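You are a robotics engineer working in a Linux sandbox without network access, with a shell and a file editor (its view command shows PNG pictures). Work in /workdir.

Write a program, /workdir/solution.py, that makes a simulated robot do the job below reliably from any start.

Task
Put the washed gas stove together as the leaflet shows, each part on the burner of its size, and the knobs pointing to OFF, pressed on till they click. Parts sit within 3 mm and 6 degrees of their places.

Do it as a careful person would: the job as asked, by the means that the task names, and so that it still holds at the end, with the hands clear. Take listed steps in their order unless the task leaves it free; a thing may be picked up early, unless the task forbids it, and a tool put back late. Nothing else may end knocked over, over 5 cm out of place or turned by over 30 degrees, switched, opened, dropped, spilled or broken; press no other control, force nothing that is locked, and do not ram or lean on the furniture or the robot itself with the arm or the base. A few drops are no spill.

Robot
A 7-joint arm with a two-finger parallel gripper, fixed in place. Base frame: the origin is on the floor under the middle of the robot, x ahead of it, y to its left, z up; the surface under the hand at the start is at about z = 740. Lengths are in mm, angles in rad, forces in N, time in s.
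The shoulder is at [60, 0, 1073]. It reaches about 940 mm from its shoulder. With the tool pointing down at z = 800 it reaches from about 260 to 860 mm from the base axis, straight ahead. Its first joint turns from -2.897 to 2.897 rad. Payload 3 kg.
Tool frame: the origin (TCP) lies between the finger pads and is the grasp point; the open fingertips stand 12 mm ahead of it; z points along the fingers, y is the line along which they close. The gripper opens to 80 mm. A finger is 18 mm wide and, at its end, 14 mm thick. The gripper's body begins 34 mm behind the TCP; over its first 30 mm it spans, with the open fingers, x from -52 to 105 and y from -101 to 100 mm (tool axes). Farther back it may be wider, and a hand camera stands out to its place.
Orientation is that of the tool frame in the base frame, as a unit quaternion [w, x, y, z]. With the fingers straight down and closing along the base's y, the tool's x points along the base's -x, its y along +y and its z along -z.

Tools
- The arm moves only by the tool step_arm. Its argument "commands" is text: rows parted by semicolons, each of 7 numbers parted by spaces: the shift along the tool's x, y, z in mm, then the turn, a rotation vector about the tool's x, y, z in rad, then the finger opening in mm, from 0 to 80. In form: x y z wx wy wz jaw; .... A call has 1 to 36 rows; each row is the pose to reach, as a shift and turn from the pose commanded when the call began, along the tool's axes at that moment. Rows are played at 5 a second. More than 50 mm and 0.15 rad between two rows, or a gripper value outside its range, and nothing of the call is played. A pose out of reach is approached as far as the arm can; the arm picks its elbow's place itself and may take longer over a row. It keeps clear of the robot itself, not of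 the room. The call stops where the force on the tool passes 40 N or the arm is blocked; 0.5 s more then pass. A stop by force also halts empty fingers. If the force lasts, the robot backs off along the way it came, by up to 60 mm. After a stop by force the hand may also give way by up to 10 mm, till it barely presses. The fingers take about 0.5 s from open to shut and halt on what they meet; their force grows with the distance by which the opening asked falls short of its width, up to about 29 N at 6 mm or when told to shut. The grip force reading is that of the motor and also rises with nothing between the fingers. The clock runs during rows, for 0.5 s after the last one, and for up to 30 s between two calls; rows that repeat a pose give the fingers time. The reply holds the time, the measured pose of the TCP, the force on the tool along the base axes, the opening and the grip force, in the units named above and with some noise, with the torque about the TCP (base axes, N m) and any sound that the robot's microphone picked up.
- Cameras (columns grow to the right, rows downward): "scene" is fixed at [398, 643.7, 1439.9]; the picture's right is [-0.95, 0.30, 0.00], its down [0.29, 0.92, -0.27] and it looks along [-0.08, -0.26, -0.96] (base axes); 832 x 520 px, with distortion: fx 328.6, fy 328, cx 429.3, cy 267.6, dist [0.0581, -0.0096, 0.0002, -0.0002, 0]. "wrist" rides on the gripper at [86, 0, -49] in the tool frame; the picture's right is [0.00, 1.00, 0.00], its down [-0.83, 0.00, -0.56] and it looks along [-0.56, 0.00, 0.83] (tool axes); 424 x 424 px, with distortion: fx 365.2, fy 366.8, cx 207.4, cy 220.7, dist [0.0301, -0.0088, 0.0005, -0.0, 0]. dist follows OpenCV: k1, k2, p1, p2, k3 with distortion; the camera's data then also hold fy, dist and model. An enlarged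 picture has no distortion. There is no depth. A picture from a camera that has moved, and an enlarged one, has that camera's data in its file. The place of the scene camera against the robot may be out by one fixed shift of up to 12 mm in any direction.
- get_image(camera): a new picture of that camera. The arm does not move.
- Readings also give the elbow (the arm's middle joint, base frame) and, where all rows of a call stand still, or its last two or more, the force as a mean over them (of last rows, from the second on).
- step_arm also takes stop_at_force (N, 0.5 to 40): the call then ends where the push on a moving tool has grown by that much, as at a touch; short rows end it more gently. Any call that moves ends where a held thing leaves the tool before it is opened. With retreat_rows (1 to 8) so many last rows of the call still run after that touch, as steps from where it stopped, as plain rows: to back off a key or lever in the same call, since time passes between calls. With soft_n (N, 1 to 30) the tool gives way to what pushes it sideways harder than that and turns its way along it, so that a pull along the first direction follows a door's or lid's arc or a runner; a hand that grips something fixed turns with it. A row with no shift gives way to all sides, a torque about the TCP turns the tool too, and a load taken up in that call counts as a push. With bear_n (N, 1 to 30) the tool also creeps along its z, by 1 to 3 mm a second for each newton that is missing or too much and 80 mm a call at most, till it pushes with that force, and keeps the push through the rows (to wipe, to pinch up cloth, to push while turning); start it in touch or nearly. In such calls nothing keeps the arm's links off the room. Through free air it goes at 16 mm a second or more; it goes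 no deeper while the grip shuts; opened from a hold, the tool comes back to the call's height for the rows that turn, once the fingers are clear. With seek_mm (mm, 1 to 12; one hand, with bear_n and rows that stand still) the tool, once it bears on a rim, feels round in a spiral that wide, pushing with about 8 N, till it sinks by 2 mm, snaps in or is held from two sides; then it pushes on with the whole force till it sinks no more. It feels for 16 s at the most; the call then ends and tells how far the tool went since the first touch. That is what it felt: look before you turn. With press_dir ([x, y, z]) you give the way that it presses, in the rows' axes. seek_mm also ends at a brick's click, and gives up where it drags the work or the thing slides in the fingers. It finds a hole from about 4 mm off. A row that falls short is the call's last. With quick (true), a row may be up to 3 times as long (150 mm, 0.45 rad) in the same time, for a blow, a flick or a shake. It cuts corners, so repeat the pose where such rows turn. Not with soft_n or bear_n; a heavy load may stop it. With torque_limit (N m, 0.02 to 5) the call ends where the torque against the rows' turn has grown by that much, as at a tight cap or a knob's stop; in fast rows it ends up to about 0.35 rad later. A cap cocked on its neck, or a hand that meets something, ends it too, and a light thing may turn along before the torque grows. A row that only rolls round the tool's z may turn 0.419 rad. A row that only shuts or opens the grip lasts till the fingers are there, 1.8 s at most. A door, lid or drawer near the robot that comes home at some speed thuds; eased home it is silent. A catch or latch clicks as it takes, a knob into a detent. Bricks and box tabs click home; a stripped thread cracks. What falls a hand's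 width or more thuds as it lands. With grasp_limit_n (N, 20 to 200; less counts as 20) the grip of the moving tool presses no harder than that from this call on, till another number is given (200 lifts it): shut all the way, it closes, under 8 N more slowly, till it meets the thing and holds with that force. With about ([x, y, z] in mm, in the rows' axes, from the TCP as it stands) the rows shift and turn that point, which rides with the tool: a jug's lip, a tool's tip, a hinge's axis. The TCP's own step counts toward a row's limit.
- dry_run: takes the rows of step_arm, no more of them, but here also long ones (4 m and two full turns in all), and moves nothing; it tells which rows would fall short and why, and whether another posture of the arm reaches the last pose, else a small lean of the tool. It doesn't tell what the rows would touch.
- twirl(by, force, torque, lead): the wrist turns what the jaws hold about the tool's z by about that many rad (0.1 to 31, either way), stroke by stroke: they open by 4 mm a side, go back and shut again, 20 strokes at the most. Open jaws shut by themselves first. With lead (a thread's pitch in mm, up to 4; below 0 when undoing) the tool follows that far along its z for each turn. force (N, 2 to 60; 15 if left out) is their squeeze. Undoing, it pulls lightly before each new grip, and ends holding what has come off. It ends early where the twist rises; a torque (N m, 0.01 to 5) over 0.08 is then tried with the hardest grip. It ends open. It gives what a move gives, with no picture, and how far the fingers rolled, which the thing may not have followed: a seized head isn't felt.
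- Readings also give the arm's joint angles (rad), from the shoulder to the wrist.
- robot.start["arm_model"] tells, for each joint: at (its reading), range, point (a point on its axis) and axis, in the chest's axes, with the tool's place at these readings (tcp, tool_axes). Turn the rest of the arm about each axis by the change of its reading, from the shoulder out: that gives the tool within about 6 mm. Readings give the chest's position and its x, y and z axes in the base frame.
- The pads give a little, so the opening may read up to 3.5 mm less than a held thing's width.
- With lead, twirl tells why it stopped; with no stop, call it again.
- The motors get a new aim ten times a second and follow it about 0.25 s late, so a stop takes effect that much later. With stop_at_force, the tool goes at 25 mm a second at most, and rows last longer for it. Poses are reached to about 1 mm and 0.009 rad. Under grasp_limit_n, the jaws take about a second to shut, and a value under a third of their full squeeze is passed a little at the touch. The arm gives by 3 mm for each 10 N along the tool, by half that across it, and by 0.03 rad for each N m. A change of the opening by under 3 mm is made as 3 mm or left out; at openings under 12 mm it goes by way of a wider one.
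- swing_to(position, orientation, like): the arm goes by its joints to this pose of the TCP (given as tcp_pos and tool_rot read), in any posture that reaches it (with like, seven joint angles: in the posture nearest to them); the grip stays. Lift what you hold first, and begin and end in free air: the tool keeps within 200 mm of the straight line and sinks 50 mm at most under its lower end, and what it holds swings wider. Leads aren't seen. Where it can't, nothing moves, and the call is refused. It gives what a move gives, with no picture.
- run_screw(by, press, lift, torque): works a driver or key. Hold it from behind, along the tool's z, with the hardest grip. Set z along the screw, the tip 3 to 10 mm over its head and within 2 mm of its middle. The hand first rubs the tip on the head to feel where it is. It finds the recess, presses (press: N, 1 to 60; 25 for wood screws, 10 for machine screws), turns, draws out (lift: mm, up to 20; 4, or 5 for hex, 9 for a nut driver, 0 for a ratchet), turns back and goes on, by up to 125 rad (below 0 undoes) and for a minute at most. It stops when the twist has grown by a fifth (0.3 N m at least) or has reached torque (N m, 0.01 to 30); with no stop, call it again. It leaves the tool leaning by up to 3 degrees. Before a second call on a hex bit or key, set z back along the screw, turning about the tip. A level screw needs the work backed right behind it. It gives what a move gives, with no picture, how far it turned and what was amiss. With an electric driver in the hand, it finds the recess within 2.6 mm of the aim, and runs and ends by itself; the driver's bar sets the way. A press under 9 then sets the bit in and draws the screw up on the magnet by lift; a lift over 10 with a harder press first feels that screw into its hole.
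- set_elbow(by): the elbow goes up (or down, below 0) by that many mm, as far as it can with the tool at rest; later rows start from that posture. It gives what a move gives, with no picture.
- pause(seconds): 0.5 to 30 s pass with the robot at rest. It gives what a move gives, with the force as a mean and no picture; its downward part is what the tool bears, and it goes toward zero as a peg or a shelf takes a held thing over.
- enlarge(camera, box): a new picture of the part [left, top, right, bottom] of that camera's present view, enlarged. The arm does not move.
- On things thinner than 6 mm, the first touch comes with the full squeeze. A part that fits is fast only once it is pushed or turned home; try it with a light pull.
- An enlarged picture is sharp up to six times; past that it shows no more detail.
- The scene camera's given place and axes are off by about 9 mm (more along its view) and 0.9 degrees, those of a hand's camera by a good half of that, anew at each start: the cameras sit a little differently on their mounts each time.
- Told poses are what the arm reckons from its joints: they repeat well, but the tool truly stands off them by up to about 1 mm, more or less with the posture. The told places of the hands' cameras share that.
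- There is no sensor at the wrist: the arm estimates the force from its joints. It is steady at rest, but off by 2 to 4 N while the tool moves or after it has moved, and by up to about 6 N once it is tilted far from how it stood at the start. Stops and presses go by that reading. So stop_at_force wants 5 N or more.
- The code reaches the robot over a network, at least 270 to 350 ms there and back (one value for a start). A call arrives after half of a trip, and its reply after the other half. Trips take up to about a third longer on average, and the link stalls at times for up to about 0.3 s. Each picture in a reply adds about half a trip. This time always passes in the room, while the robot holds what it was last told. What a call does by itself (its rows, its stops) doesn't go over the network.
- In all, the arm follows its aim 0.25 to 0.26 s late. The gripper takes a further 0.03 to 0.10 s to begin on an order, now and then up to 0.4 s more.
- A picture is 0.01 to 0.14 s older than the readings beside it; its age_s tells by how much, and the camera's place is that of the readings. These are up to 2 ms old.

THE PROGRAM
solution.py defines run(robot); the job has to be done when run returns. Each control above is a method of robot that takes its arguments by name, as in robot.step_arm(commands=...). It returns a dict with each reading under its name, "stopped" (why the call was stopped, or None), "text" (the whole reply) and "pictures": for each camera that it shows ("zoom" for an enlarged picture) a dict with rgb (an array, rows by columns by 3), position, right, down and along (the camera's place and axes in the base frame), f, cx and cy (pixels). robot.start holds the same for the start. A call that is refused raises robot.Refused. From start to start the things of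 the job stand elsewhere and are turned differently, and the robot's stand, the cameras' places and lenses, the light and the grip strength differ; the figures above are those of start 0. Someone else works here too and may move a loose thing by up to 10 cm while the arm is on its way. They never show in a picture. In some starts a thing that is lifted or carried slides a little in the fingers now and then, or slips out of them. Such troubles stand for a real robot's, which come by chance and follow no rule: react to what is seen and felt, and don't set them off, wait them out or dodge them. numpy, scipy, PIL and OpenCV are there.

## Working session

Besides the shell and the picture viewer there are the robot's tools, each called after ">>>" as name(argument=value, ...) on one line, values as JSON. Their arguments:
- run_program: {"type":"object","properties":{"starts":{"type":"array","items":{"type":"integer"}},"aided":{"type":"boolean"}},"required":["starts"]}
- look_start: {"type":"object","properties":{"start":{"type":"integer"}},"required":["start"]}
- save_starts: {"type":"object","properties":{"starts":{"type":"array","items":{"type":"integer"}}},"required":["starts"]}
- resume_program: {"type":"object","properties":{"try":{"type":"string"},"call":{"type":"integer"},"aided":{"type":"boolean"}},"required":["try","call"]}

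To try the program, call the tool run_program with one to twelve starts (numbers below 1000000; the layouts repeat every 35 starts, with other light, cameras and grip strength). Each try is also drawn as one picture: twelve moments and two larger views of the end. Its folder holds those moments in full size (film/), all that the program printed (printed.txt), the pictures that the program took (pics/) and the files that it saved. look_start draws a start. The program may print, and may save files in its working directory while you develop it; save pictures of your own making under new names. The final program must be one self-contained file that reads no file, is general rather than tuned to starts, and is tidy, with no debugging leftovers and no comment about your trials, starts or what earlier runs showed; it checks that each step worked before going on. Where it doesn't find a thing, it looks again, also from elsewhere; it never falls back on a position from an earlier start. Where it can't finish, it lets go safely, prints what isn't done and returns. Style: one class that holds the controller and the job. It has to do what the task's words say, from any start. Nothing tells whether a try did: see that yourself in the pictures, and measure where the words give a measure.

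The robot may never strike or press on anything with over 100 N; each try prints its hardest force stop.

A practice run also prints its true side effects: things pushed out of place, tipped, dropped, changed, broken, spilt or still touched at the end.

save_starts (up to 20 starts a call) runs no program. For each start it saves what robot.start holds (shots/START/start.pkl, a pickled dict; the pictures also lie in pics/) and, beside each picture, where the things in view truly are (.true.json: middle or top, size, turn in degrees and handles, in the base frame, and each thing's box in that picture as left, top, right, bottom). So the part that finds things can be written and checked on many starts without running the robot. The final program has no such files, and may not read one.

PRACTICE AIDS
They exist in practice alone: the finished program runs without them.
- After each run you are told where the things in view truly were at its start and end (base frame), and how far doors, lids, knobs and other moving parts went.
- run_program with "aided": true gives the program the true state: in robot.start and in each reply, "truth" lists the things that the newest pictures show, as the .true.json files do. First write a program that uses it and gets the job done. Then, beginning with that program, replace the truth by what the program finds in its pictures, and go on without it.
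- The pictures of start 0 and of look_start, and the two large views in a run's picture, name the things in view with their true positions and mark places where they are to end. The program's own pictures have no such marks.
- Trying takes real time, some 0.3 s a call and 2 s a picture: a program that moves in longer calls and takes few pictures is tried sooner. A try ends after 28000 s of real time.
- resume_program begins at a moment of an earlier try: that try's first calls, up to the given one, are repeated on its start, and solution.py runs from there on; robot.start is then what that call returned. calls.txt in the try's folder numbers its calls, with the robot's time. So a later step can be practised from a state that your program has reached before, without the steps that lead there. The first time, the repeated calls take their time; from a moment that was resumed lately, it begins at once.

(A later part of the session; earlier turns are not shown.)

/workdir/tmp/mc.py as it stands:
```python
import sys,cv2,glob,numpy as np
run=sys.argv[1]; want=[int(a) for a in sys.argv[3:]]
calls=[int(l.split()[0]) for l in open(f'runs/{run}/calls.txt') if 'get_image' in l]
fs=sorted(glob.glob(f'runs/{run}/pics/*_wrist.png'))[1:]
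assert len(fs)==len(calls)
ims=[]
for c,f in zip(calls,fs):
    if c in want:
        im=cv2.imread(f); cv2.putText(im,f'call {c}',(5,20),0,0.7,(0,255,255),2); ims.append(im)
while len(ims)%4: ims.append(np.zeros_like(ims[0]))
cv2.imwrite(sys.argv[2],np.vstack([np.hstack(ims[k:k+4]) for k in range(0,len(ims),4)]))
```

View /workdir/runs/058_start217/film.png

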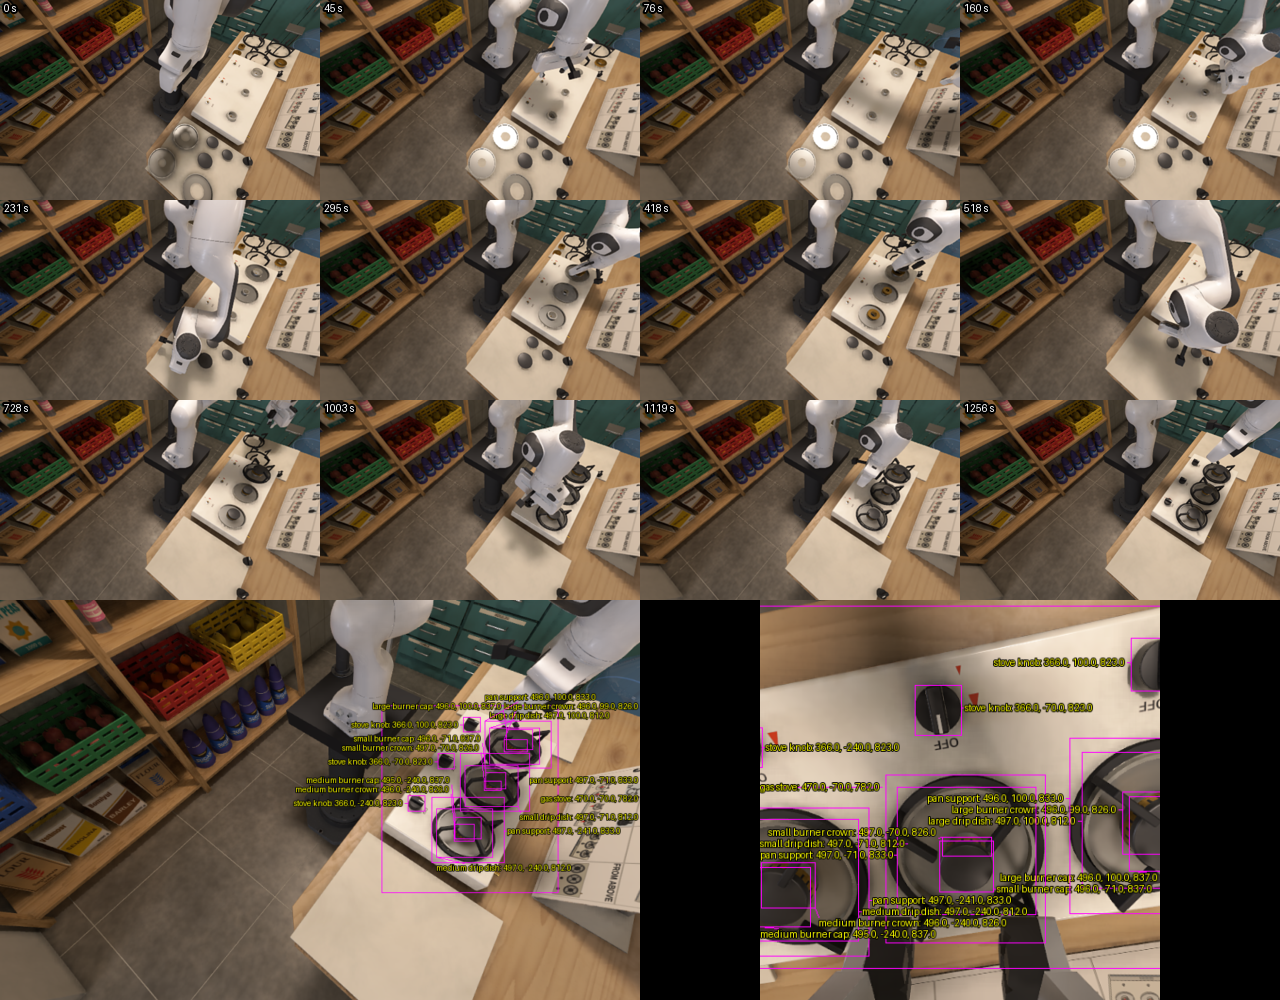

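```bash
cd /workdir && cat > tmp/sheet.py <<'E'
import sys,cv2,glob,numpy as np
run=sys.argv[1]; first=int(sys.argv[3]); S=int(sys.argv[4]) if len(sys.argv)>4 else 128; N=1560//S
calls=[int(l.split()[0]) for l in open(f'runs/{run}/calls.txt') if 'get_image' in l]
fs=sorted(glob.glob(f'runs/{run}/pics/*_wrist.png'))[1:]
ims=[]
for c,f in zip(calls,fs):
    if c>=first:
        im=cv2.resize(cv2.imread(f),(S,S),interpolation=cv2.INTER_AREA); cv2.putText(im,f'{c}',(2,12),0,0.45,(0,255,255),1); ims.append(im)
while len(ims)%N: ims.append(np.zeros_like(ims[0]))
cv2.imwrite(sys.argv[2],np.vstack([np.hstack(ims[k:k+N]) for k in range(0,len(ims),N)]))
E
python tmp/sheet.py 058_start217 tmp/s217.png 60 118; python tmp/sheet.py 058_start220 tmp/s220.png 60 118
```

```text
(no output)
```

View /workdir/tmp/s217.png

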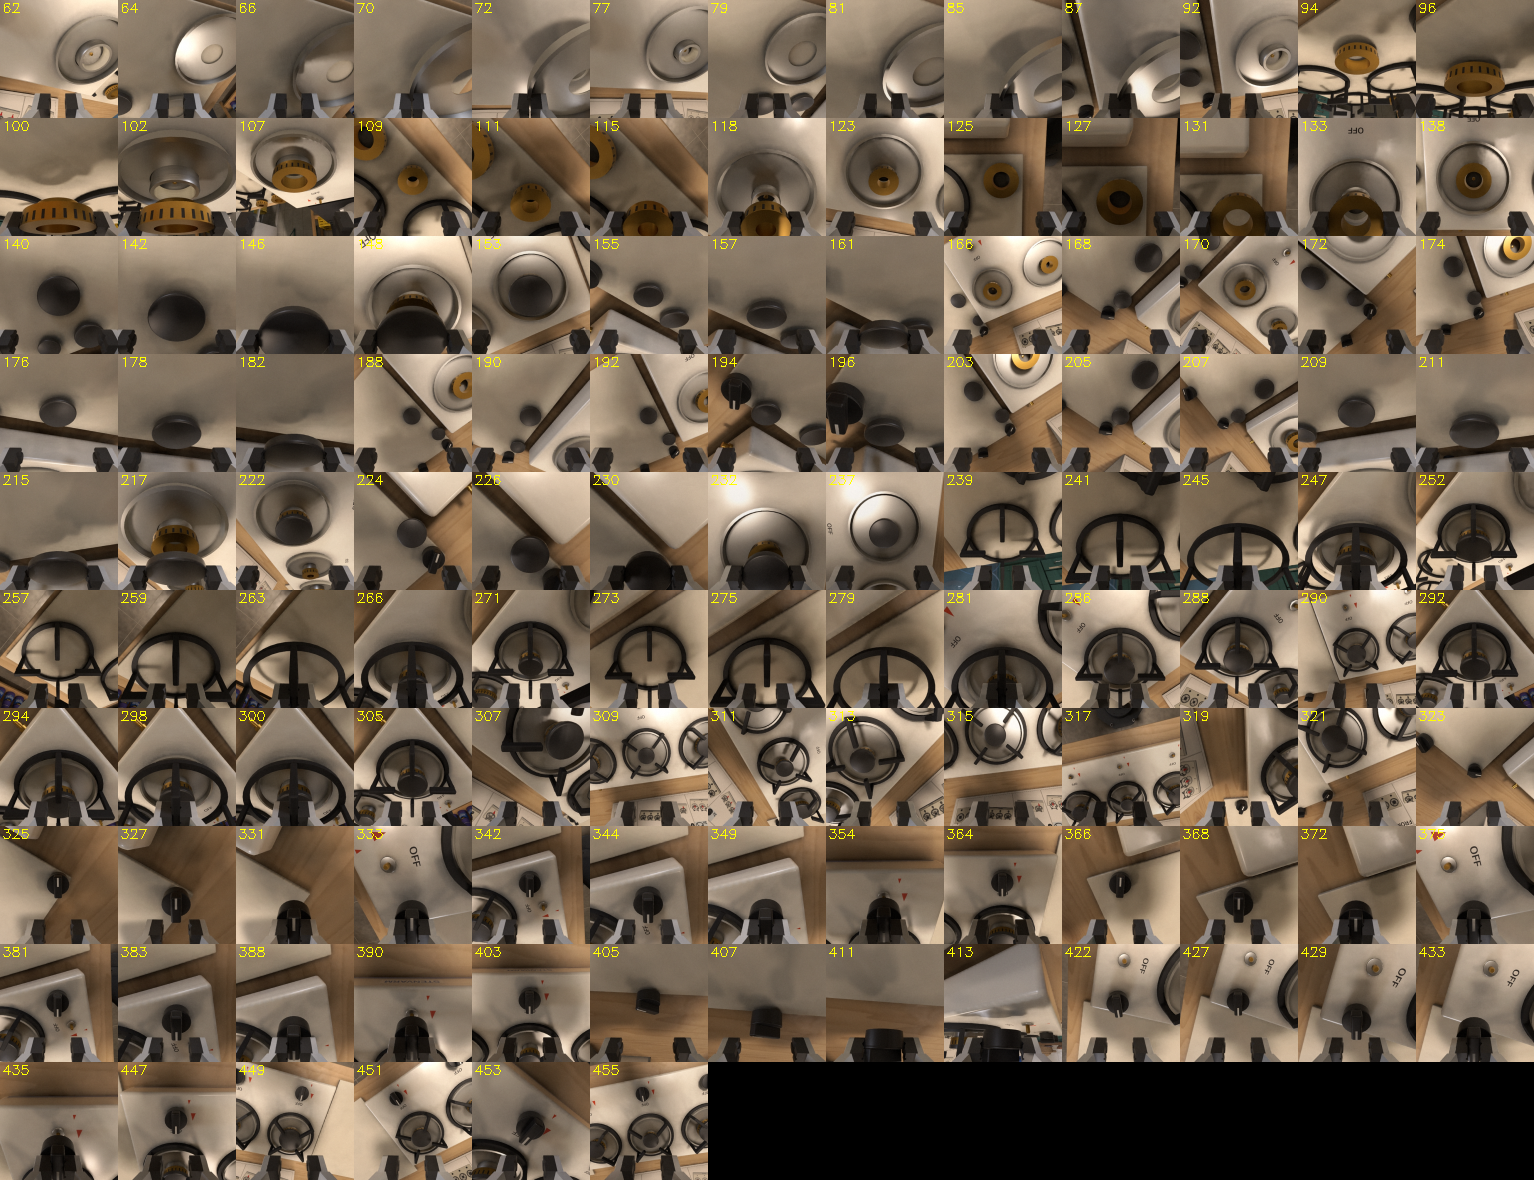

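View /workdir/tmp/s220.png

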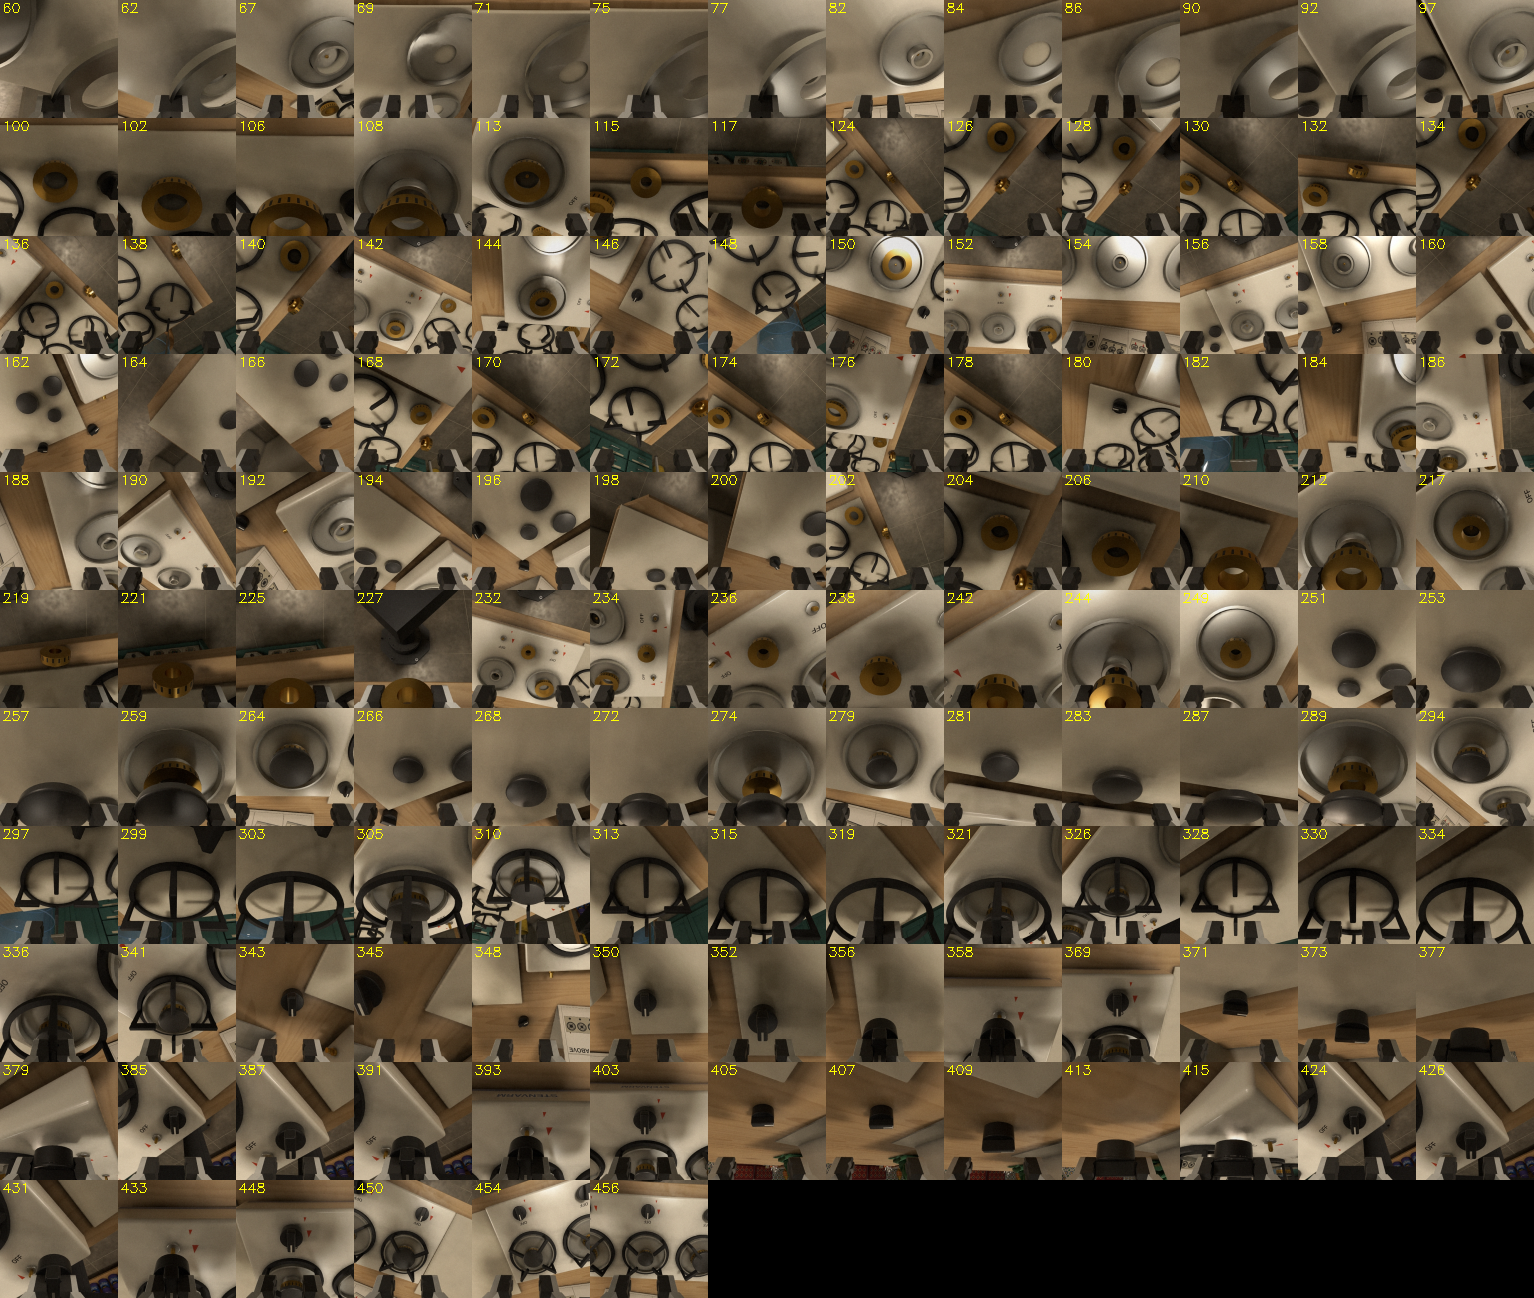

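>>> run_program(starts=[228,229,230,231,232,233,234,235,236,237,238])

```text
start 228: the program ran to its end; ended at 892 s after 328 calls; force stops 0; side effects: none; picture: runs/059_start228/film.png
truly, at the start (base frame, mm): gas stove middle [536.0, 293.0, 782.0], turned -45.0 degrees; large drip dish middle [945.0, -54.0, 754.0], turned -45.0 degrees; large burner crown middle [329.0, 654.0, 758.0], turned -45.0 degrees; large burner cap middle [838.0, 11.0, 755.0], turned -45.0 degrees; pan support middle [85.0, 594.0, 775.0], turned -45.0 degrees; small drip dish middle [836.0, -164.0, 754.0], turned -45.0 degrees; small burner crown middle [138.0, 477.0, 758.0], turned -45.0 degrees; small burner cap middle [827.0, 120.0, 755.0], turned -45.0 degrees; pan support middle [262.0, 537.0, 775.0], turned -30.0 degrees; medium drip dish middle [696.0, -73.0, 754.0], turned 106.0 degrees; medium burner crown middle [187.0, 385.0, 758.0], turned 135.0 degrees; medium burner cap middle [764.0, 71.0, 755.0], turned -45.0 degrees; pan support middle [205.0, 714.0, 775.0], turned -15.0 degrees; stove knob middle [385.0, 591.0, 761.0], turned -45.0 degrees; stove knob middle [909.0, 196.0, 758.0], turned -55.0 degrees; stove knob middle [887.0, 74.0, 761.0], turned -60.0 degrees
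truly, at the end (base frame, mm): gas stove middle [536.0, 293.0, 782.0], turned -45.0 degrees; large drip dish middle [433.0, 430.0, 812.0], turned -39.0 degrees; large burner cap middle [434.0, 430.0, 837.0], turned 60.0 degrees; pan support middle [434.0, 431.0, 833.0], turned -135.0 degrees; small drip dish middle [555.0, 311.0, 812.0], turned 51.0 degrees; small burner crown middle [555.0, 311.0, 826.0], turned 0.0 degrees; small burner cap middle [555.0, 311.0, 837.0], turned -89.0 degrees; pan support middle [556.0, 311.0, 833.0], turned -45.0 degrees; medium drip dish middle [676.0, 193.0, 812.0], turned 75.0 degrees; medium burner crown middle [676.0, 192.0, 826.0], turned 0.0 degrees; medium burner cap middle [676.0, 192.0, 837.0], turned -90.0 degrees; pan support middle [676.0, 192.0, 833.0], turned -135.0 degrees; stove knob middle [463.0, 219.0, 823.0], turned -45.0 degrees; stove knob middle [914.0, 195.0, 758.0], turned -77.0 degrees; stove knob middle [342.0, 338.0, 823.0], turned -45.0 degrees; drip dish board middle [849.0, -21.0, 744.0], turned -45.0 degrees
Stopped: the knob could not be seated
Not done: knob

start 229: the program ran to its end; ended at 920 s after 332 calls; force stops 0; side effects: none; picture: runs/059_start229/film.png
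truly, at the start (base frame, mm): gas stove middle [417.0, 389.0, 782.0], turned -45.0 degrees; large drip dish middle [839.0, 52.0, 754.0], turned -45.0 degrees; large burner crown middle [223.0, 760.0, 758.0], turned -45.0 degrees; large burner cap middle [706.0, 100.0, 755.0], turned 144.0 degrees; pan support middle [-21.0, 700.0, 775.0], turned -45.0 degrees; small drip dish middle [689.0, -84.0, 754.0], turned 134.0 degrees; small burner crown middle [12.0, 540.0, 754.0], turned -69.0 degrees; small burner cap middle [721.0, 226.0, 755.0], turned -45.0 degrees; pan support middle [155.0, 643.0, 775.0], turned -30.0 degrees; medium drip dish middle [573.0, 33.0, 754.0], turned 1.0 degrees; medium burner crown middle [93.0, 525.0, 758.0], turned -45.0 degrees; medium burner cap middle [658.0, 177.0, 755.0], turned -45.0 degrees; pan support middle [99.0, 820.0, 775.0], turned -15.0 degrees; stove knob middle [303.0, 723.0, 761.0], turned 47.0 degrees; stove knob middle [776.0, 281.0, 761.0], turned -158.0 degrees; stove knob middle [690.0, 372.0, 753.0], turned -128.0 degrees
truly, at the end (base frame, mm): gas stove middle [417.0, 389.0, 782.0], turned -45.0 degrees; large drip dish middle [316.0, 527.0, 812.0], turned -159.0 degrees; large burner crown middle [316.0, 528.0, 826.0], turned -105.0 degrees; large burner cap middle [316.0, 528.0, 837.0], turned 144.0 degrees; pan support middle [435.0, 407.0, 833.0], turned -135.0 degrees; small drip dish middle [436.0, 407.0, 812.0], turned 45.0 degrees; small burner crown middle [436.0, 407.0, 826.0], turned -122.0 degrees; small burner cap middle [436.0, 407.0, 837.0], turned -90.0 degrees; pan support middle [555.0, 287.0, 833.0], turned -135.0 degrees; medium drip dish middle [556.0, 287.0, 812.0], turned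 -46.0 degrees; medium burner crown middle [556.0, 287.0, 826.0], turned -150.0 degrees; medium burner cap middle [555.0, 287.0, 837.0], turned -45.0 degrees; pan support middle [315.0, 528.0, 833.0], turned 45.0 degrees; stove knob middle [344.0, 315.0, 823.0], turned -45.0 degrees; stove knob middle [223.0, 436.0, 823.0], turned -45.0 degrees; stove knob middle [464.0, 195.0, 823.0], turned -45.0 degrees
The stove is put together.

start 230: the program ran to its end; ended at 926 s after 352 calls; force stops 0; side effects: none; picture: runs/059_start230/film.png
truly, at the start (base frame, mm): gas stove middle [417.0, 318.0, 782.0], turned -45.0 degrees; large drip dish middle [839.0, -19.0, 754.0], turned -45.0 degrees; large burner crown middle [223.0, 689.0, 758.0], turned -45.0 degrees; large burner cap middle [732.0, 46.0, 755.0], turned -45.0 degrees; pan support middle [-21.0, 629.0, 775.0], turned -45.0 degrees; small drip dish middle [718.0, -158.0, 754.0], turned -39.0 degrees; small burner crown middle [32.0, 513.0, 758.0], turned -45.0 degrees; small burner cap middle [721.0, 156.0, 755.0], turned -45.0 degrees; pan support middle [156.0, 573.0, 775.0], turned -30.0 degrees; medium drip dish middle [612.0, -18.0, 754.0], turned -45.0 degrees; medium burner crown middle [93.0, 454.0, 758.0], turned -45.0 degrees; medium burner cap middle [658.0, 106.0, 755.0], turned -45.0 degrees; pan support middle [99.0, 750.0, 775.0], turned -15.0 degrees; stove knob middle [298.0, 624.0, 761.0], turned 37.0 degrees; stove knob middle [902.0, 84.0, 761.0], turned -36.0 degrees; stove knob middle [805.0, 164.0, 761.0], turned -15.0 degrees
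truly, at the end (base frame, mm): gas stove middle [417.0, 318.0, 782.0], turned -45.0 degrees; large drip dish middle [315.0, 457.0, 812.0], turned -72.0 degrees; large burner crown middle [316.0, 456.0, 826.0], turned -99.0 degrees; large burner cap middle [316.0, 457.0, 837.0], turned 15.0 degrees; pan support middle [435.0, 337.0, 833.0], turned -135.0 degrees; small drip dish middle [437.0, 336.0, 812.0], turned -79.0 degrees; small burner crown middle [436.0, 336.0, 826.0], turned -124.0 degrees; small burner cap middle [435.0, 337.0, 837.0], turned -90.0 degrees; pan support middle [556.0, 216.0, 833.0], turned -135.0 degrees; medium drip dish middle [556.0, 217.0, 812.0], turned -57.0 degrees; medium burner crown middle [556.0, 216.0, 826.0], turned -120.0 degrees; medium burner cap middle [556.0, 216.0, 837.0], turned -45.0 degrees; pan support middle [314.0, 457.0, 833.0], turned 45.0 degrees; stove knob middle [464.0, 124.0, 823.0], turned -45.0 degrees; stove knob middle [223.0, 365.0, 823.0], turned -45.0 degrees; stove knob middle [344.0, 245.0, 823.0], turned -45.0 degrees
The stove is put together.

start 231: the program ran to its end; ended at 965 s after 347 calls; force stops 0; side effects: none; picture: runs/059_start231/film.png
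truly, at the start (base frame, mm): gas stove middle [401.0, 371.0, 782.0], turned -45.0 degrees; large drip dish middle [839.0, 52.0, 754.0], turned -45.0 degrees; large burner crown middle [223.0, 760.0, 758.0], turned -45.0 degrees; large burner cap middle [732.0, 117.0, 755.0], turned -45.0 degrees; pan support middle [-21.0, 700.0, 775.0], turned -45.0 degrees; small drip dish middle [730.0, -58.0, 754.0], turned -45.0 degrees; small burner crown middle [19.0, 558.0, 758.0], turned -72.0 degrees; small burner cap middle [721.0, 226.0, 755.0], turned -45.0 degrees; pan support middle [155.0, 643.0, 775.0], turned -30.0 degrees; medium drip dish middle [612.0, 53.0, 754.0], turned -45.0 degrees; medium burner crown middle [93.0, 525.0, 758.0], turned -45.0 degrees; medium burner cap middle [658.0, 177.0, 755.0], turned -45.0 degrees; pan support middle [99.0, 820.0, 775.0], turned -15.0 degrees; stove knob middle [311.0, 700.0, 761.0], turned -48.0 degrees; stove knob middle [891.0, 143.0, 761.0], turned 6.0 degrees; stove knob middle [784.0, 319.0, 759.0], turned -55.0 degrees
truly, at the end (base frame, mm): gas stove middle [401.0, 371.0, 782.0], turned -45.0 degrees; large drip dish middle [300.0, 511.0, 812.0], turned -144.0 degrees; large burner crown middle [299.0, 511.0, 826.0], turned -106.0 degrees; large burner cap middle [299.0, 511.0, 837.0], turned -76.0 degrees; pan support middle [300.0, 511.0, 833.0], turned -135.0 degrees; small drip dish middle [419.0, 390.0, 812.0], turned -126.0 degrees; small burner crown middle [419.0, 390.0, 826.0], turned -150.0 degrees; small burner cap middle [420.0, 390.0, 837.0], turned -91.0 degrees; pan support middle [539.0, 269.0, 833.0], turned -135.0 degrees; medium drip dish middle [539.0, 269.0, 812.0], turned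 -41.0 degrees; medium burner crown middle [539.0, 269.0, 826.0], turned -90.0 degrees; medium burner cap middle [539.0, 269.0, 837.0], turned -91.0 degrees; pan support middle [420.0, 391.0, 833.0], turned 45.0 degrees; stove knob middle [208.0, 419.0, 823.0], turned -45.0 degrees; stove knob middle [446.0, 177.0, 823.0], turned -45.0 degrees; stove knob middle [327.0, 298.0, 823.0], turned -46.0 degrees
The stove is put together.

start 232: the program ran to its end; ended at 952 s after 349 calls; force stops 0; side effects: none; picture: runs/059_start232/film.png
truly, at the start (base frame, mm): gas stove middle [470.0, -170.0, 782.0], turned -90.0 degrees; large drip dish middle [535.0, -710.0, 754.0], turned -89.0 degrees; large burner crown middle [595.0, 230.0, 758.0], turned -90.0 degrees; large burner cap middle [504.0, -589.0, 755.0], turned -89.0 degrees; pan support middle [380.0, 360.0, 775.0], turned -90.0 degrees; small drip dish middle [380.0, -712.0, 754.0], turned -89.0 degrees; small burner crown middle [335.0, 240.0, 758.0], turned -90.0 degrees; small burner cap middle [573.0, -503.0, 755.0], turned -89.0 degrees; pan support middle [465.0, 195.0, 775.0], turned -75.0 degrees; medium drip dish middle [327.0, -537.0, 754.0], turned -57.0 degrees; medium burner crown middle [337.0, 155.0, 758.0], turned -90.0 degrees; medium burner cap middle [493.0, -494.0, 755.0], turned -89.0 degrees; pan support middle [550.0, 360.0, 775.0], turned -60.0 degrees; stove knob middle [590.0, 145.0, 761.0], turned -90.0 degrees; stove knob middle [656.0, -625.0, 761.0], turned 88.0 degrees; stove knob middle [665.0, -505.0, 761.0], turned -144.0 degrees
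truly, at the end (base frame, mm): gas stove middle [470.0, -170.0, 782.0], turned -90.0 degrees; large drip dish middle [496.0, 0.0, 812.0], turned 126.0 degrees; large burner crown middle [496.0, 0.0, 826.0], turned -90.0 degrees; large burner cap middle [495.0, 0.0, 837.0], turned -180.0 degrees; pan support middle [496.0, -342.0, 833.0], turned 179.0 degrees; small drip dish middle [496.0, -170.0, 812.0], turned 15.0 degrees; small burner crown middle [496.0, -171.0, 826.0], turned -151.0 degrees; small burner cap middle [495.0, -171.0, 837.0], turned -76.0 degrees; pan support middle [495.0, -170.0, 833.0], turned -90.0 degrees; medium drip dish middle [497.0, -340.0, 812.0], turned -108.0 degrees; medium burner crown middle [495.0, -341.0, 826.0], turned -180.0 degrees; medium burner cap middle [495.0, -341.0, 837.0], turned -135.0 degrees; pan support middle [496.0, 0.0, 833.0], turned -90.0 degrees; stove knob middle [366.0, -340.0, 823.0], turned -90.0 degrees; stove knob middle [366.0, -170.0, 823.0], turned -90.0 degrees; stove knob middle [366.0, 0.0, 823.0], turned -90.0 degrees
The stove is put together.

start 233: the program ran to its end; ended at 839 s after 301 calls; force stops 0; side effects: none; picture: runs/059_start233/film.png
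truly, at the start (base frame, mm): gas stove middle [417.0, 318.0, 782.0], turned -45.0 degrees; large drip dish middle [839.0, -19.0, 754.0], turned -45.0 degrees; large burner crown middle [223.0, 689.0, 758.0], turned -45.0 degrees; large burner cap middle [715.0, 38.0, 755.0], turned -45.0 degrees; pan support middle [-21.0, 629.0, 775.0], turned -45.0 degrees; small drip dish middle [704.0, -160.0, 754.0], turned -30.0 degrees; small burner crown middle [32.0, 513.0, 758.0], turned -45.0 degrees; small burner cap middle [740.0, 128.0, 755.0], turned 50.0 degrees; pan support middle [155.0, 573.0, 775.0], turned -30.0 degrees; medium drip dish middle [612.0, -18.0, 754.0], turned -45.0 degrees; medium burner crown middle [93.0, 454.0, 758.0], turned -45.0 degrees; medium burner cap middle [667.0, 99.0, 755.0], turned 50.0 degrees; pan support middle [99.0, 750.0, 775.0], turned -15.0 degrees; stove knob middle [279.0, 626.0, 761.0], turned -45.0 degrees; stove knob middle [804.0, 155.0, 761.0], turned 165.0 degrees; stove knob middle [771.0, 217.0, 761.0], turned -168.0 degrees
truly, at the end (base frame, mm): gas stove middle [417.0, 318.0, 782.0], turned -45.0 degrees; large drip dish middle [315.0, 457.0, 812.0], turned 90.0 degrees; large burner crown middle [315.0, 457.0, 826.0], turned -75.0 degrees; large burner cap middle [314.0, 457.0, 837.0], turned 15.0 degrees; pan support middle [314.0, 457.0, 833.0], turned -135.0 degrees; small drip dish middle [435.0, 337.0, 812.0], turned -116.0 degrees; small burner crown middle [435.0, 336.0, 826.0], turned -90.0 degrees; small burner cap middle [436.0, 336.0, 837.0], turned 5.0 degrees; pan support middle [555.0, 216.0, 833.0], turned -135.0 degrees; medium drip dish middle [556.0, 217.0, 812.0], turned -62.0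 degrees; medium burner crown middle [556.0, 216.0, 826.0], turned -120.0 degrees; medium burner cap middle [556.0, 216.0, 837.0], turned 5.0 degrees; pan support middle [435.0, 336.0, 833.0], turned 45.0 degrees; stove knob middle [344.0, 245.0, 823.0], turned -45.0 degrees; stove knob middle [464.0, 125.0, 823.0], turned -45.0 degrees; stove knob middle [223.0, 365.0, 823.0], turned -45.0 degrees
The stove is put together.

start 234: the program ran to its end; ended at 1065 s after 379 calls; force stops 0; side effects: none; picture: runs/059_start234/film.png
truly, at the start (base frame, mm): gas stove middle [470.0, -70.0, 782.0], turned -90.0 degrees; large drip dish middle [530.0, -607.0, 754.0], turned -90.0 degrees; large burner crown middle [595.0, 330.0, 758.0], turned -90.0 degrees; large burner cap middle [500.0, -485.0, 755.0], turned -90.0 degrees; pan support middle [380.0, 460.0, 775.0], turned -90.0 degrees; small drip dish middle [375.0, -607.0, 754.0], turned -90.0 degrees; small burner crown middle [335.0, 340.0, 758.0], turned -90.0 degrees; small burner cap middle [570.0, -400.0, 755.0], turned -90.0 degrees; pan support middle [465.0, 295.0, 775.0], turned -75.0 degrees; medium drip dish middle [338.0, -426.0, 754.0], turned 151.0 degrees; medium burner crown middle [317.0, 267.0, 758.0], turned 127.0 degrees; medium burner cap middle [490.0, -390.0, 755.0], turned -90.0 degrees; pan support middle [550.0, 460.0, 775.0], turned -60.0 degrees; stove knob middle [616.0, 255.0, 761.0], turned 60.0 degrees; stove knob middle [662.0, -471.0, 761.0], turned -122.0 degrees; stove knob middle [656.0, -532.0, 761.0], turned -22.0 degrees
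truly, at the end (base frame, mm): gas stove middle [470.0, -70.0, 782.0], turned -90.0 degrees; large drip dish middle [496.0, 101.0, 812.0], turned -6.0 degrees; large burner crown middle [496.0, 100.0, 826.0], turned -90.0 degrees; large burner cap middle [496.0, 100.0, 837.0], turned 180.0 degrees; pan support middle [496.0, -70.0, 833.0], turned -180.0 degrees; small drip dish middle [496.0, -70.0, 812.0], turned -177.0 degrees; small burner crown middle [496.0, -70.0, 826.0], turned -121.0 degrees; small burner cap middle [496.0, -70.0, 837.0], turned -75.0 degrees; pan support middle [496.0, -241.0, 833.0], turned -90.0 degrees; medium drip dish middle [496.0, -240.0, 812.0], turned 106.0 degrees; medium burner crown middle [496.0, -240.0, 826.0], turned 37.0 degrees; medium burner cap middle [496.0, -240.0, 837.0], turned -76.0 degrees; pan support middle [496.0, 100.0, 833.0], turned 0.0 degrees; stove knob middle [366.0, 100.0, 823.0], turned -90.0 degrees; stove knob middle [366.0, -70.0, 823.0], turned -90.0 degrees; stove knob middle [366.0, -240.0, 823.0], turned -90.0 degrees
The stove is put together.

start 235: the program ran to its end; ended at 1349 s after 489 calls; force stops 0; side effects: none; picture: runs/059_start235/film.png
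truly, at the start (base frame, mm): gas stove middle [439.0, 336.0, 782.0], turned -45.0 degrees; large drip dish middle [875.0, 16.0, 754.0], turned -45.0 degrees; large burner crown middle [250.0, 708.0, 758.0], turned -47.0 degrees; large burner cap middle [767.0, 81.0, 755.0], turned -45.0 degrees; pan support middle [4.0, 658.0, 775.0], turned -47.0 degrees; small drip dish middle [765.0, -93.0, 754.0], turned -45.0 degrees; small burner crown middle [52.0, 540.0, 758.0], turned -47.0 degrees; small burner cap middle [757.0, 191.0, 755.0], turned -45.0 degrees; pan support middle [178.0, 595.0, 775.0], turned -32.0 degrees; medium drip dish middle [622.0, 17.0, 754.0], turned -121.0 degrees; medium burner crown middle [111.0, 478.0, 758.0], turned -47.0 degrees; medium burner cap middle [693.0, 142.0, 755.0], turned -45.0 degrees; pan support middle [129.0, 774.0, 775.0], turned -17.0 degrees; stove knob middle [304.0, 643.0, 761.0], turned -47.0 degrees; stove knob middle [907.0, 114.0, 761.0], turned 46.0 degrees; stove knob middle [821.0, 169.0, 761.0], turned 83.0 degrees
truly, at the end (base frame, mm): gas stove middle [439.0, 336.0, 782.0], turned -45.0 degrees; large drip dish middle [336.0, 473.0, 812.0], turned -159.0 degrees; large burner crown middle [336.0, 475.0, 826.0], turned -62.0 degrees; large burner cap middle [335.0, 475.0, 837.0], turned -75.0 degrees; pan support middle [336.0, 475.0, 833.0], turned -135.0 degrees; small drip dish middle [457.0, 354.0, 812.0], turned -130.0 degrees; small burner crown middle [457.0, 355.0, 826.0], turned -92.0 degrees; small burner cap middle [457.0, 355.0, 837.0], turned -71.0 degrees; pan support middle [578.0, 236.0, 833.0], turned -45.0 degrees; medium drip dish middle [579.0, 236.0, 812.0], turned -129.0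 degrees; medium burner crown middle [578.0, 235.0, 826.0], turned 133.0 degrees; medium burner cap middle [578.0, 236.0, 837.0], turned -45.0 degrees; pan support middle [456.0, 355.0, 833.0], turned 45.0 degrees; stove knob middle [487.0, 143.0, 823.0], turned -45.0 degrees; stove knob middle [366.0, 262.0, 823.0], turned -45.0 degrees; stove knob middle [245.0, 382.0, 823.0], turned -45.0 degrees
The stove is put together.

start 236: the program ran to its end; ended at 988 s after 359 calls; force stops 0; side effects: none; picture: runs/059_start236/film.png
truly, at the start (base frame, mm): gas stove middle [417.0, 389.0, 782.0], turned -45.0 degrees; large drip dish middle [839.0, 52.0, 754.0], turned -45.0 degrees; large burner crown middle [223.0, 760.0, 758.0], turned -45.0 degrees; large burner cap middle [732.0, 117.0, 755.0], turned -45.0 degrees; pan support middle [-21.0, 700.0, 775.0], turned -45.0 degrees; small drip dish middle [730.0, -58.0, 754.0], turned -45.0 degrees; small burner crown middle [32.0, 583.0, 758.0], turned -45.0 degrees; small burner cap middle [702.0, 238.0, 755.0], turned -156.0 degrees; pan support middle [155.0, 643.0, 775.0], turned -30.0 degrees; medium drip dish middle [612.0, 53.0, 754.0], turned -45.0 degrees; medium burner crown middle [93.0, 525.0, 758.0], turned -45.0 degrees; medium burner cap middle [658.0, 177.0, 755.0], turned -45.0 degrees; pan support middle [99.0, 820.0, 775.0], turned -15.0 degrees; stove knob middle [279.0, 697.0, 761.0], turned -45.0 degrees; stove knob middle [810.0, 266.0, 761.0], turned -92.0 degrees; stove knob middle [727.0, 357.0, 753.0], turned 160.0 degrees
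truly, at the end (base frame, mm): gas stove middle [417.0, 389.0, 782.0], turned -45.0 degrees; large drip dish middle [316.0, 527.0, 812.0], turned -159.0 degrees; large burner crown middle [315.0, 528.0, 826.0], turned -105.0 degrees; large burner cap middle [315.0, 528.0, 837.0], turned -45.0 degrees; pan support middle [315.0, 528.0, 833.0], turned -135.0 degrees; small drip dish middle [435.0, 407.0, 812.0], turned -135.0 degrees; small burner crown middle [436.0, 408.0, 826.0], turned 0.0 degrees; small burner cap middle [436.0, 408.0, 837.0], turned 159.0 degrees; pan support middle [556.0, 288.0, 833.0], turned -135.0 degrees; medium drip dish middle [557.0, 288.0, 812.0], turned -57.0 degrees; medium burner crown middle [556.0, 287.0, 826.0], turned -153.0 degrees; medium burner cap middle [556.0, 287.0, 837.0], turned -45.0 degrees; pan support middle [436.0, 407.0, 833.0], turned 45.0 degrees; stove knob middle [464.0, 195.0, 823.0], turned -44.0 degrees; stove knob middle [344.0, 315.0, 823.0], turned -45.0 degrees; stove knob middle [223.0, 436.0, 823.0], turned -45.0 degrees
The stove is put together.

start 237: the program ran to its end; ended at 1172 s after 428 calls; force stops 0; side effects: none; picture: runs/059_start237/film.png
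truly, at the start (base frame, mm): gas stove middle [488.0, 318.0, 782.0], turned -45.0 degrees; large drip dish middle [910.0, -19.0, 754.0], turned -45.0 degrees; large burner crown middle [293.0, 689.0, 758.0], turned -45.0 degrees; large burner cap middle [803.0, 46.0, 755.0], turned -45.0 degrees; pan support middle [49.0, 629.0, 775.0], turned -45.0 degrees; small drip dish middle [800.0, -129.0, 754.0], turned -45.0 degrees; small burner crown middle [78.0, 496.0, 758.0], turned -161.0 degrees; small burner cap middle [782.0, 170.0, 755.0], turned 35.0 degrees; pan support middle [226.0, 573.0, 775.0], turned -30.0 degrees; medium drip dish middle [668.0, -61.0, 754.0], turned -45.0 degrees; medium burner crown middle [164.0, 454.0, 758.0], turned -45.0 degrees; medium burner cap middle [728.0, 106.0, 755.0], turned -45.0 degrees; pan support middle [170.0, 750.0, 775.0], turned -15.0 degrees; stove knob middle [350.0, 626.0, 761.0], turned -45.0 degrees; stove knob middle [907.0, 155.0, 761.0], turned 54.0 degrees; stove knob middle [880.0, 89.0, 761.0], turned -54.0 degrees
truly, at the end (base frame, mm): gas stove middle [488.0, 318.0, 782.0], turned -45.0 degrees; large drip dish middle [385.0, 458.0, 812.0], turned -144.0 degrees; large burner crown middle [386.0, 457.0, 826.0], turned -73.0 degrees; large burner cap middle [385.0, 457.0, 837.0], turned -46.0 degrees; pan support middle [506.0, 336.0, 833.0], turned -135.0 degrees; small drip dish middle [506.0, 336.0, 812.0], turned -117.0 degrees; small burner crown middle [507.0, 337.0, 826.0], turned 109.0 degrees; small burner cap middle [506.0, 337.0, 837.0], turned -10.0 degrees; pan support middle [626.0, 217.0, 833.0], turned -134.0 degrees; medium drip dish middle [626.0, 217.0, 812.0], turned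 -90.0 degrees; medium burner crown middle [627.0, 217.0, 826.0], turned -150.0 degrees; medium burner cap middle [626.0, 217.0, 837.0], turned -45.0 degrees; pan support middle [386.0, 457.0, 833.0], turned -45.0 degrees; stove knob middle [535.0, 125.0, 823.0], turned -45.0 degrees; stove knob middle [294.0, 365.0, 823.0], turned -45.0 degrees; stove knob middle [414.0, 245.0, 823.0], turned -45.0 degrees
The stove is put together.

start 238: the program ran to its end; ended at 851 s after 316 calls; force stops 0; side effects: none; picture: runs/059_start238/film.png
truly, at the start (base frame, mm): gas stove middle [470.0, 80.0, 782.0], turned -90.0 degrees; large drip dish middle [545.0, -467.0, 754.0], turned -79.0 degrees; large burner crown middle [599.0, 477.0, 758.0], turned -91.0 degrees; large burner cap middle [502.0, -332.0, 755.0], turned -90.0 degrees; pan support middle [386.0, 611.0, 775.0], turned -91.0 degrees; small drip dish middle [376.0, -453.0, 754.0], turned -90.0 degrees; small burner crown middle [339.0, 492.0, 758.0], turned -91.0 degrees; small burner cap middle [572.0, -248.0, 755.0], turned -90.0 degrees; pan support middle [468.0, 444.0, 775.0], turned -76.0 degrees; medium drip dish middle [325.0, -282.0, 754.0], turned -94.0 degrees; medium burner crown middle [326.0, 403.0, 758.0], turned -123.0 degrees; medium burner cap middle [492.0, -237.0, 755.0], turned -90.0 degrees; pan support middle [556.0, 608.0, 775.0], turned -61.0 degrees; stove knob middle [591.0, 405.0, 761.0], turned -6.0 degrees; stove knob middle [661.0, -421.0, 761.0], turned -25.0 degrees; stove knob middle [642.0, -236.0, 761.0], turned 169.0 degrees
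truly, at the end (base frame, mm): gas stove middle [470.0, 80.0, 782.0], turned -90.0 degrees; large drip dish middle [496.0, 250.0, 812.0], turned 7.0 degrees; large burner crown middle [496.0, 250.0, 826.0], turned -142.0 degrees; large burner cap middle [497.0, 250.0, 837.0], turned -1.0 degrees; pan support middle [496.0, 80.0, 833.0], turned 0.0 degrees; small drip dish middle [497.0, 80.0, 812.0], turned -165.0 degrees; small burner crown middle [496.0, 80.0, 826.0], turned -121.0 degrees; small burner cap middle [496.0, 81.0, 837.0], turned -91.0 degrees; pan support middle [496.0, -90.0, 833.0], turned -90.0 degrees; medium drip dish middle [497.0, -90.0, 812.0], turned -129.0 degrees; medium burner crown middle [496.0, -90.0, 826.0], turned 162.0 degrees; medium burner cap middle [496.0, -90.0, 837.0], turned -75.0 degrees; pan support middle [495.0, 250.0, 833.0], turned 0.0 degrees; stove knob middle [366.0, -90.0, 823.0], turned -90.0 degrees; stove knob middle [366.0, 80.0, 823.0], turned -90.0 degrees; stove knob middle [366.0, 250.0, 823.0], turned -90.0 degrees
The stove is put together.
```

```bash
cd /workdir && md5sum solution.py && python tmp/sheet.py 059_start228 tmp/s228.png 0 118 && cat tmp/peek.py | tail -30; ls -d runs/*start193 runs/*start158 runs/*start123 runs/*start88 runs/*start53 runs/*start18 2>/dev/null
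```

```text
ad29d49bd3eb25de8f24956a10bf6aa4  solution.py
def run(robot):
    print(robot.start["text"])
runs/013_start18
runs/018_start18
runs/020_start18
runs/032_start53
runs/036_start123
runs/042_start158
runs/051_start193
```

View /workdir/tmp/s228.png

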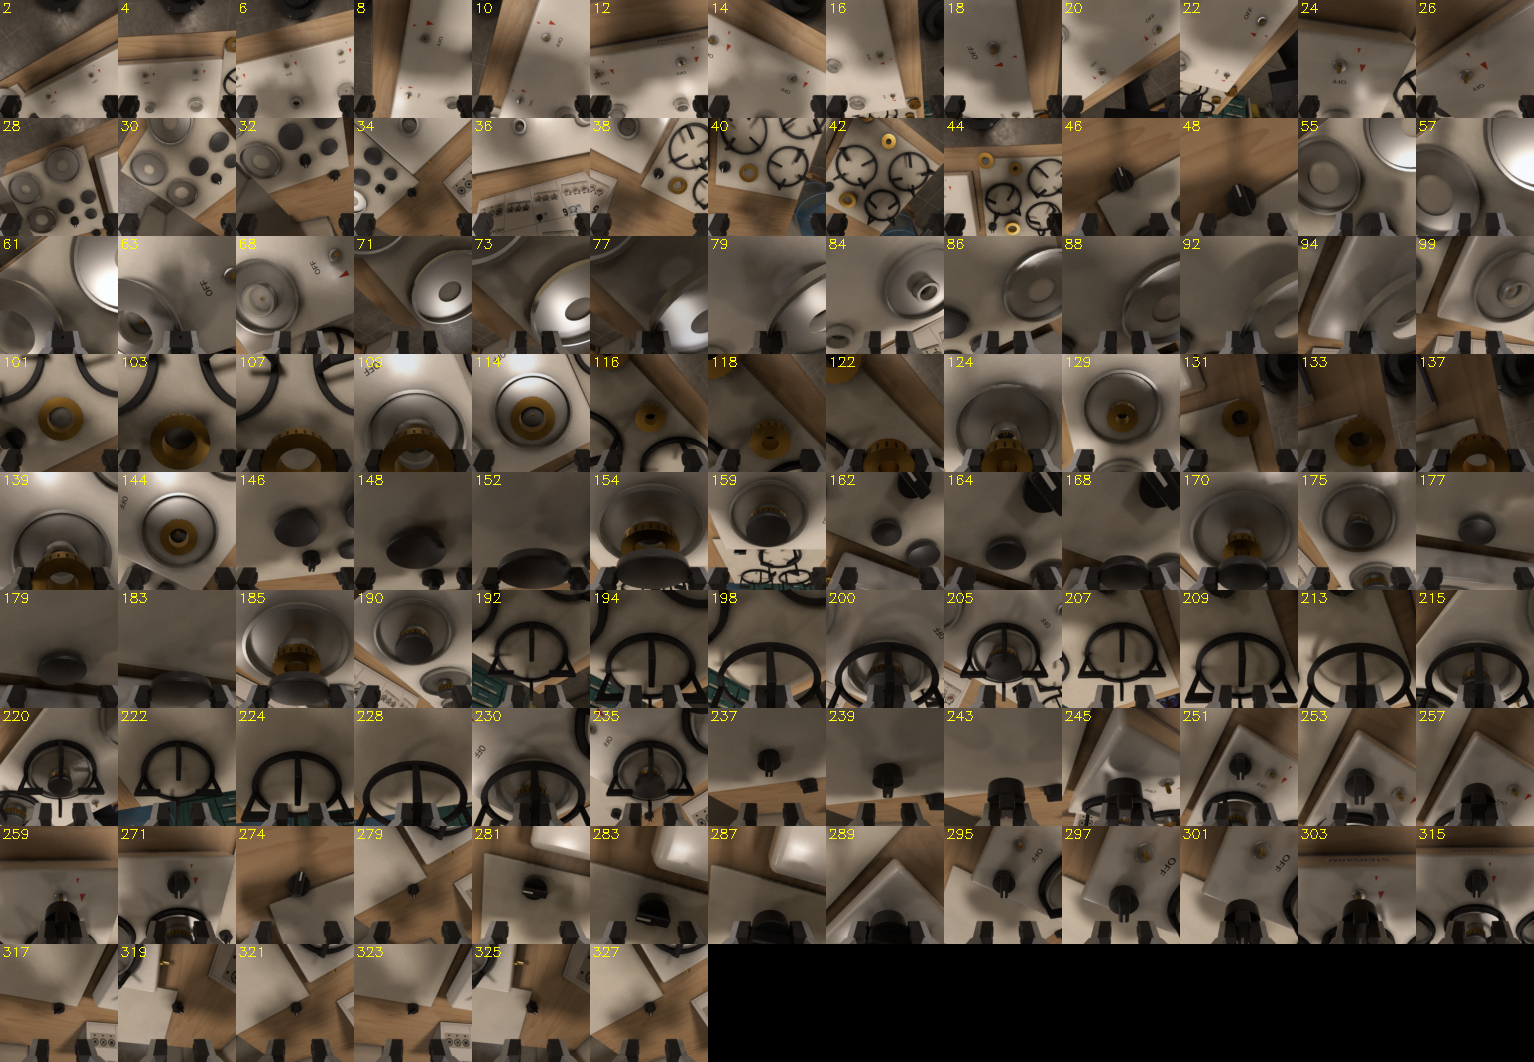

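```bash
cd /workdir && sed -n 44,56p runs/059_start228/calls.txt; python tmp/mc.py 059_start228 tmp/m228.png 46 48 274 317; cat src/c_find.py | sed -n '/def look_for/,/^    def [a-z_]*(self.*):$/p' | head -60; grep -n "aside\|plan" runs/020_start18/diag.txt | head -6
```

```text
44 81.0 s get_image
45 118.9 s step_arm
46 119.2 s get_image
47 121.7 s step_arm
48 122.0 s get_image
49 128.1 s step_arm
50 130.1 s step_arm
51 131.6 s step_arm
52 133.2 s step_arm
53 136.6 s step_arm
54 143.9 s step_arm
55 144.2 s get_image
56 147.0 s step_arm
    def look_for(self, part, near):
        """Searches for a part, first round a point and then all over the work's area. What is found
        is also looked at from a second side. If it lies flat nowhere, it is searched for at a slant."""
        part.strayed = True
        local = apply(np.linalg.inv(self.stove), near)
        spots = sorted(product((-520, -350, -170, 0, 170, 350, 520), (-120, 110)),
                       key=lambda spot: np.linalg.norm(spot - local[:2]))
        stations = [(*local[:2], 330, 22, 0), (*local[:2], 300, 30, 80), (*local[:2], 230, 30, -50)]
        stations += [(*spot, distance, tilt, yaw) for distance, tilt, yaw in ((340, 20, 0), (280, 34, 70))
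                     for spot in spots]
        best, views = (None, GOOD_FIT), []
        for x, y, distance, tilt, yaw in stations:
            target = apply(self.stove, [x, y, 0])
            target[2] = self.ground_level(target) or self.board_level()
            part.pose = None
            views.append(self.look_at(target, distance, tilt, yaw))
            self.identify(views[-1:], part)
            if part.pose is None:
                continue
            place = shift(*apply(part.pose, [0, 0, MIDDLE[part.kind]])[:2], self.lowest(part, part.pose))
            views.append(self.look_at(place[:3, 3], 270, 25, 80 if yaw < 40 else -10))
            pair = views[-2:]
            fits = [self.locate(part, part.pose, pair), self.locate(part, place, pair, fresh=True)]
            if part.kind not in WAIST:
                fits += [self.find_leaning(part, pair[0], pair), (part.pose, GOOD_FIT)]
                part.pose = max(fits, key=lambda fit: fit[1])[0]
                return
            best = max(best, *fits, key=lambda fit: fit[1])
            if best[1] > 0.74:
                break
        for view in views:
            if best[1] <= 0.7:
                best = max(best, self.find_leaning(part, view, views), key=lambda fit: fit[1])
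        part.pose = best[0]
        if part.pose is None:
            raise RuntimeError(f"the {self.name(part)} was not found")

4:-- aside [333. 162. -61.]
5:  plan c15.2 lean 31->48 w36 yaw 190->-53
12:  plan c5.0 lean 22->22 w0 yaw 108->-81
23:  plan c0.7 lean 9->9 w0 yaw 70->-22
33:  plan c0.6 lean 9->9 w0 yaw -70->-36
43:  plan c2.7 lean 20->20 w64 yaw -53->-79
```

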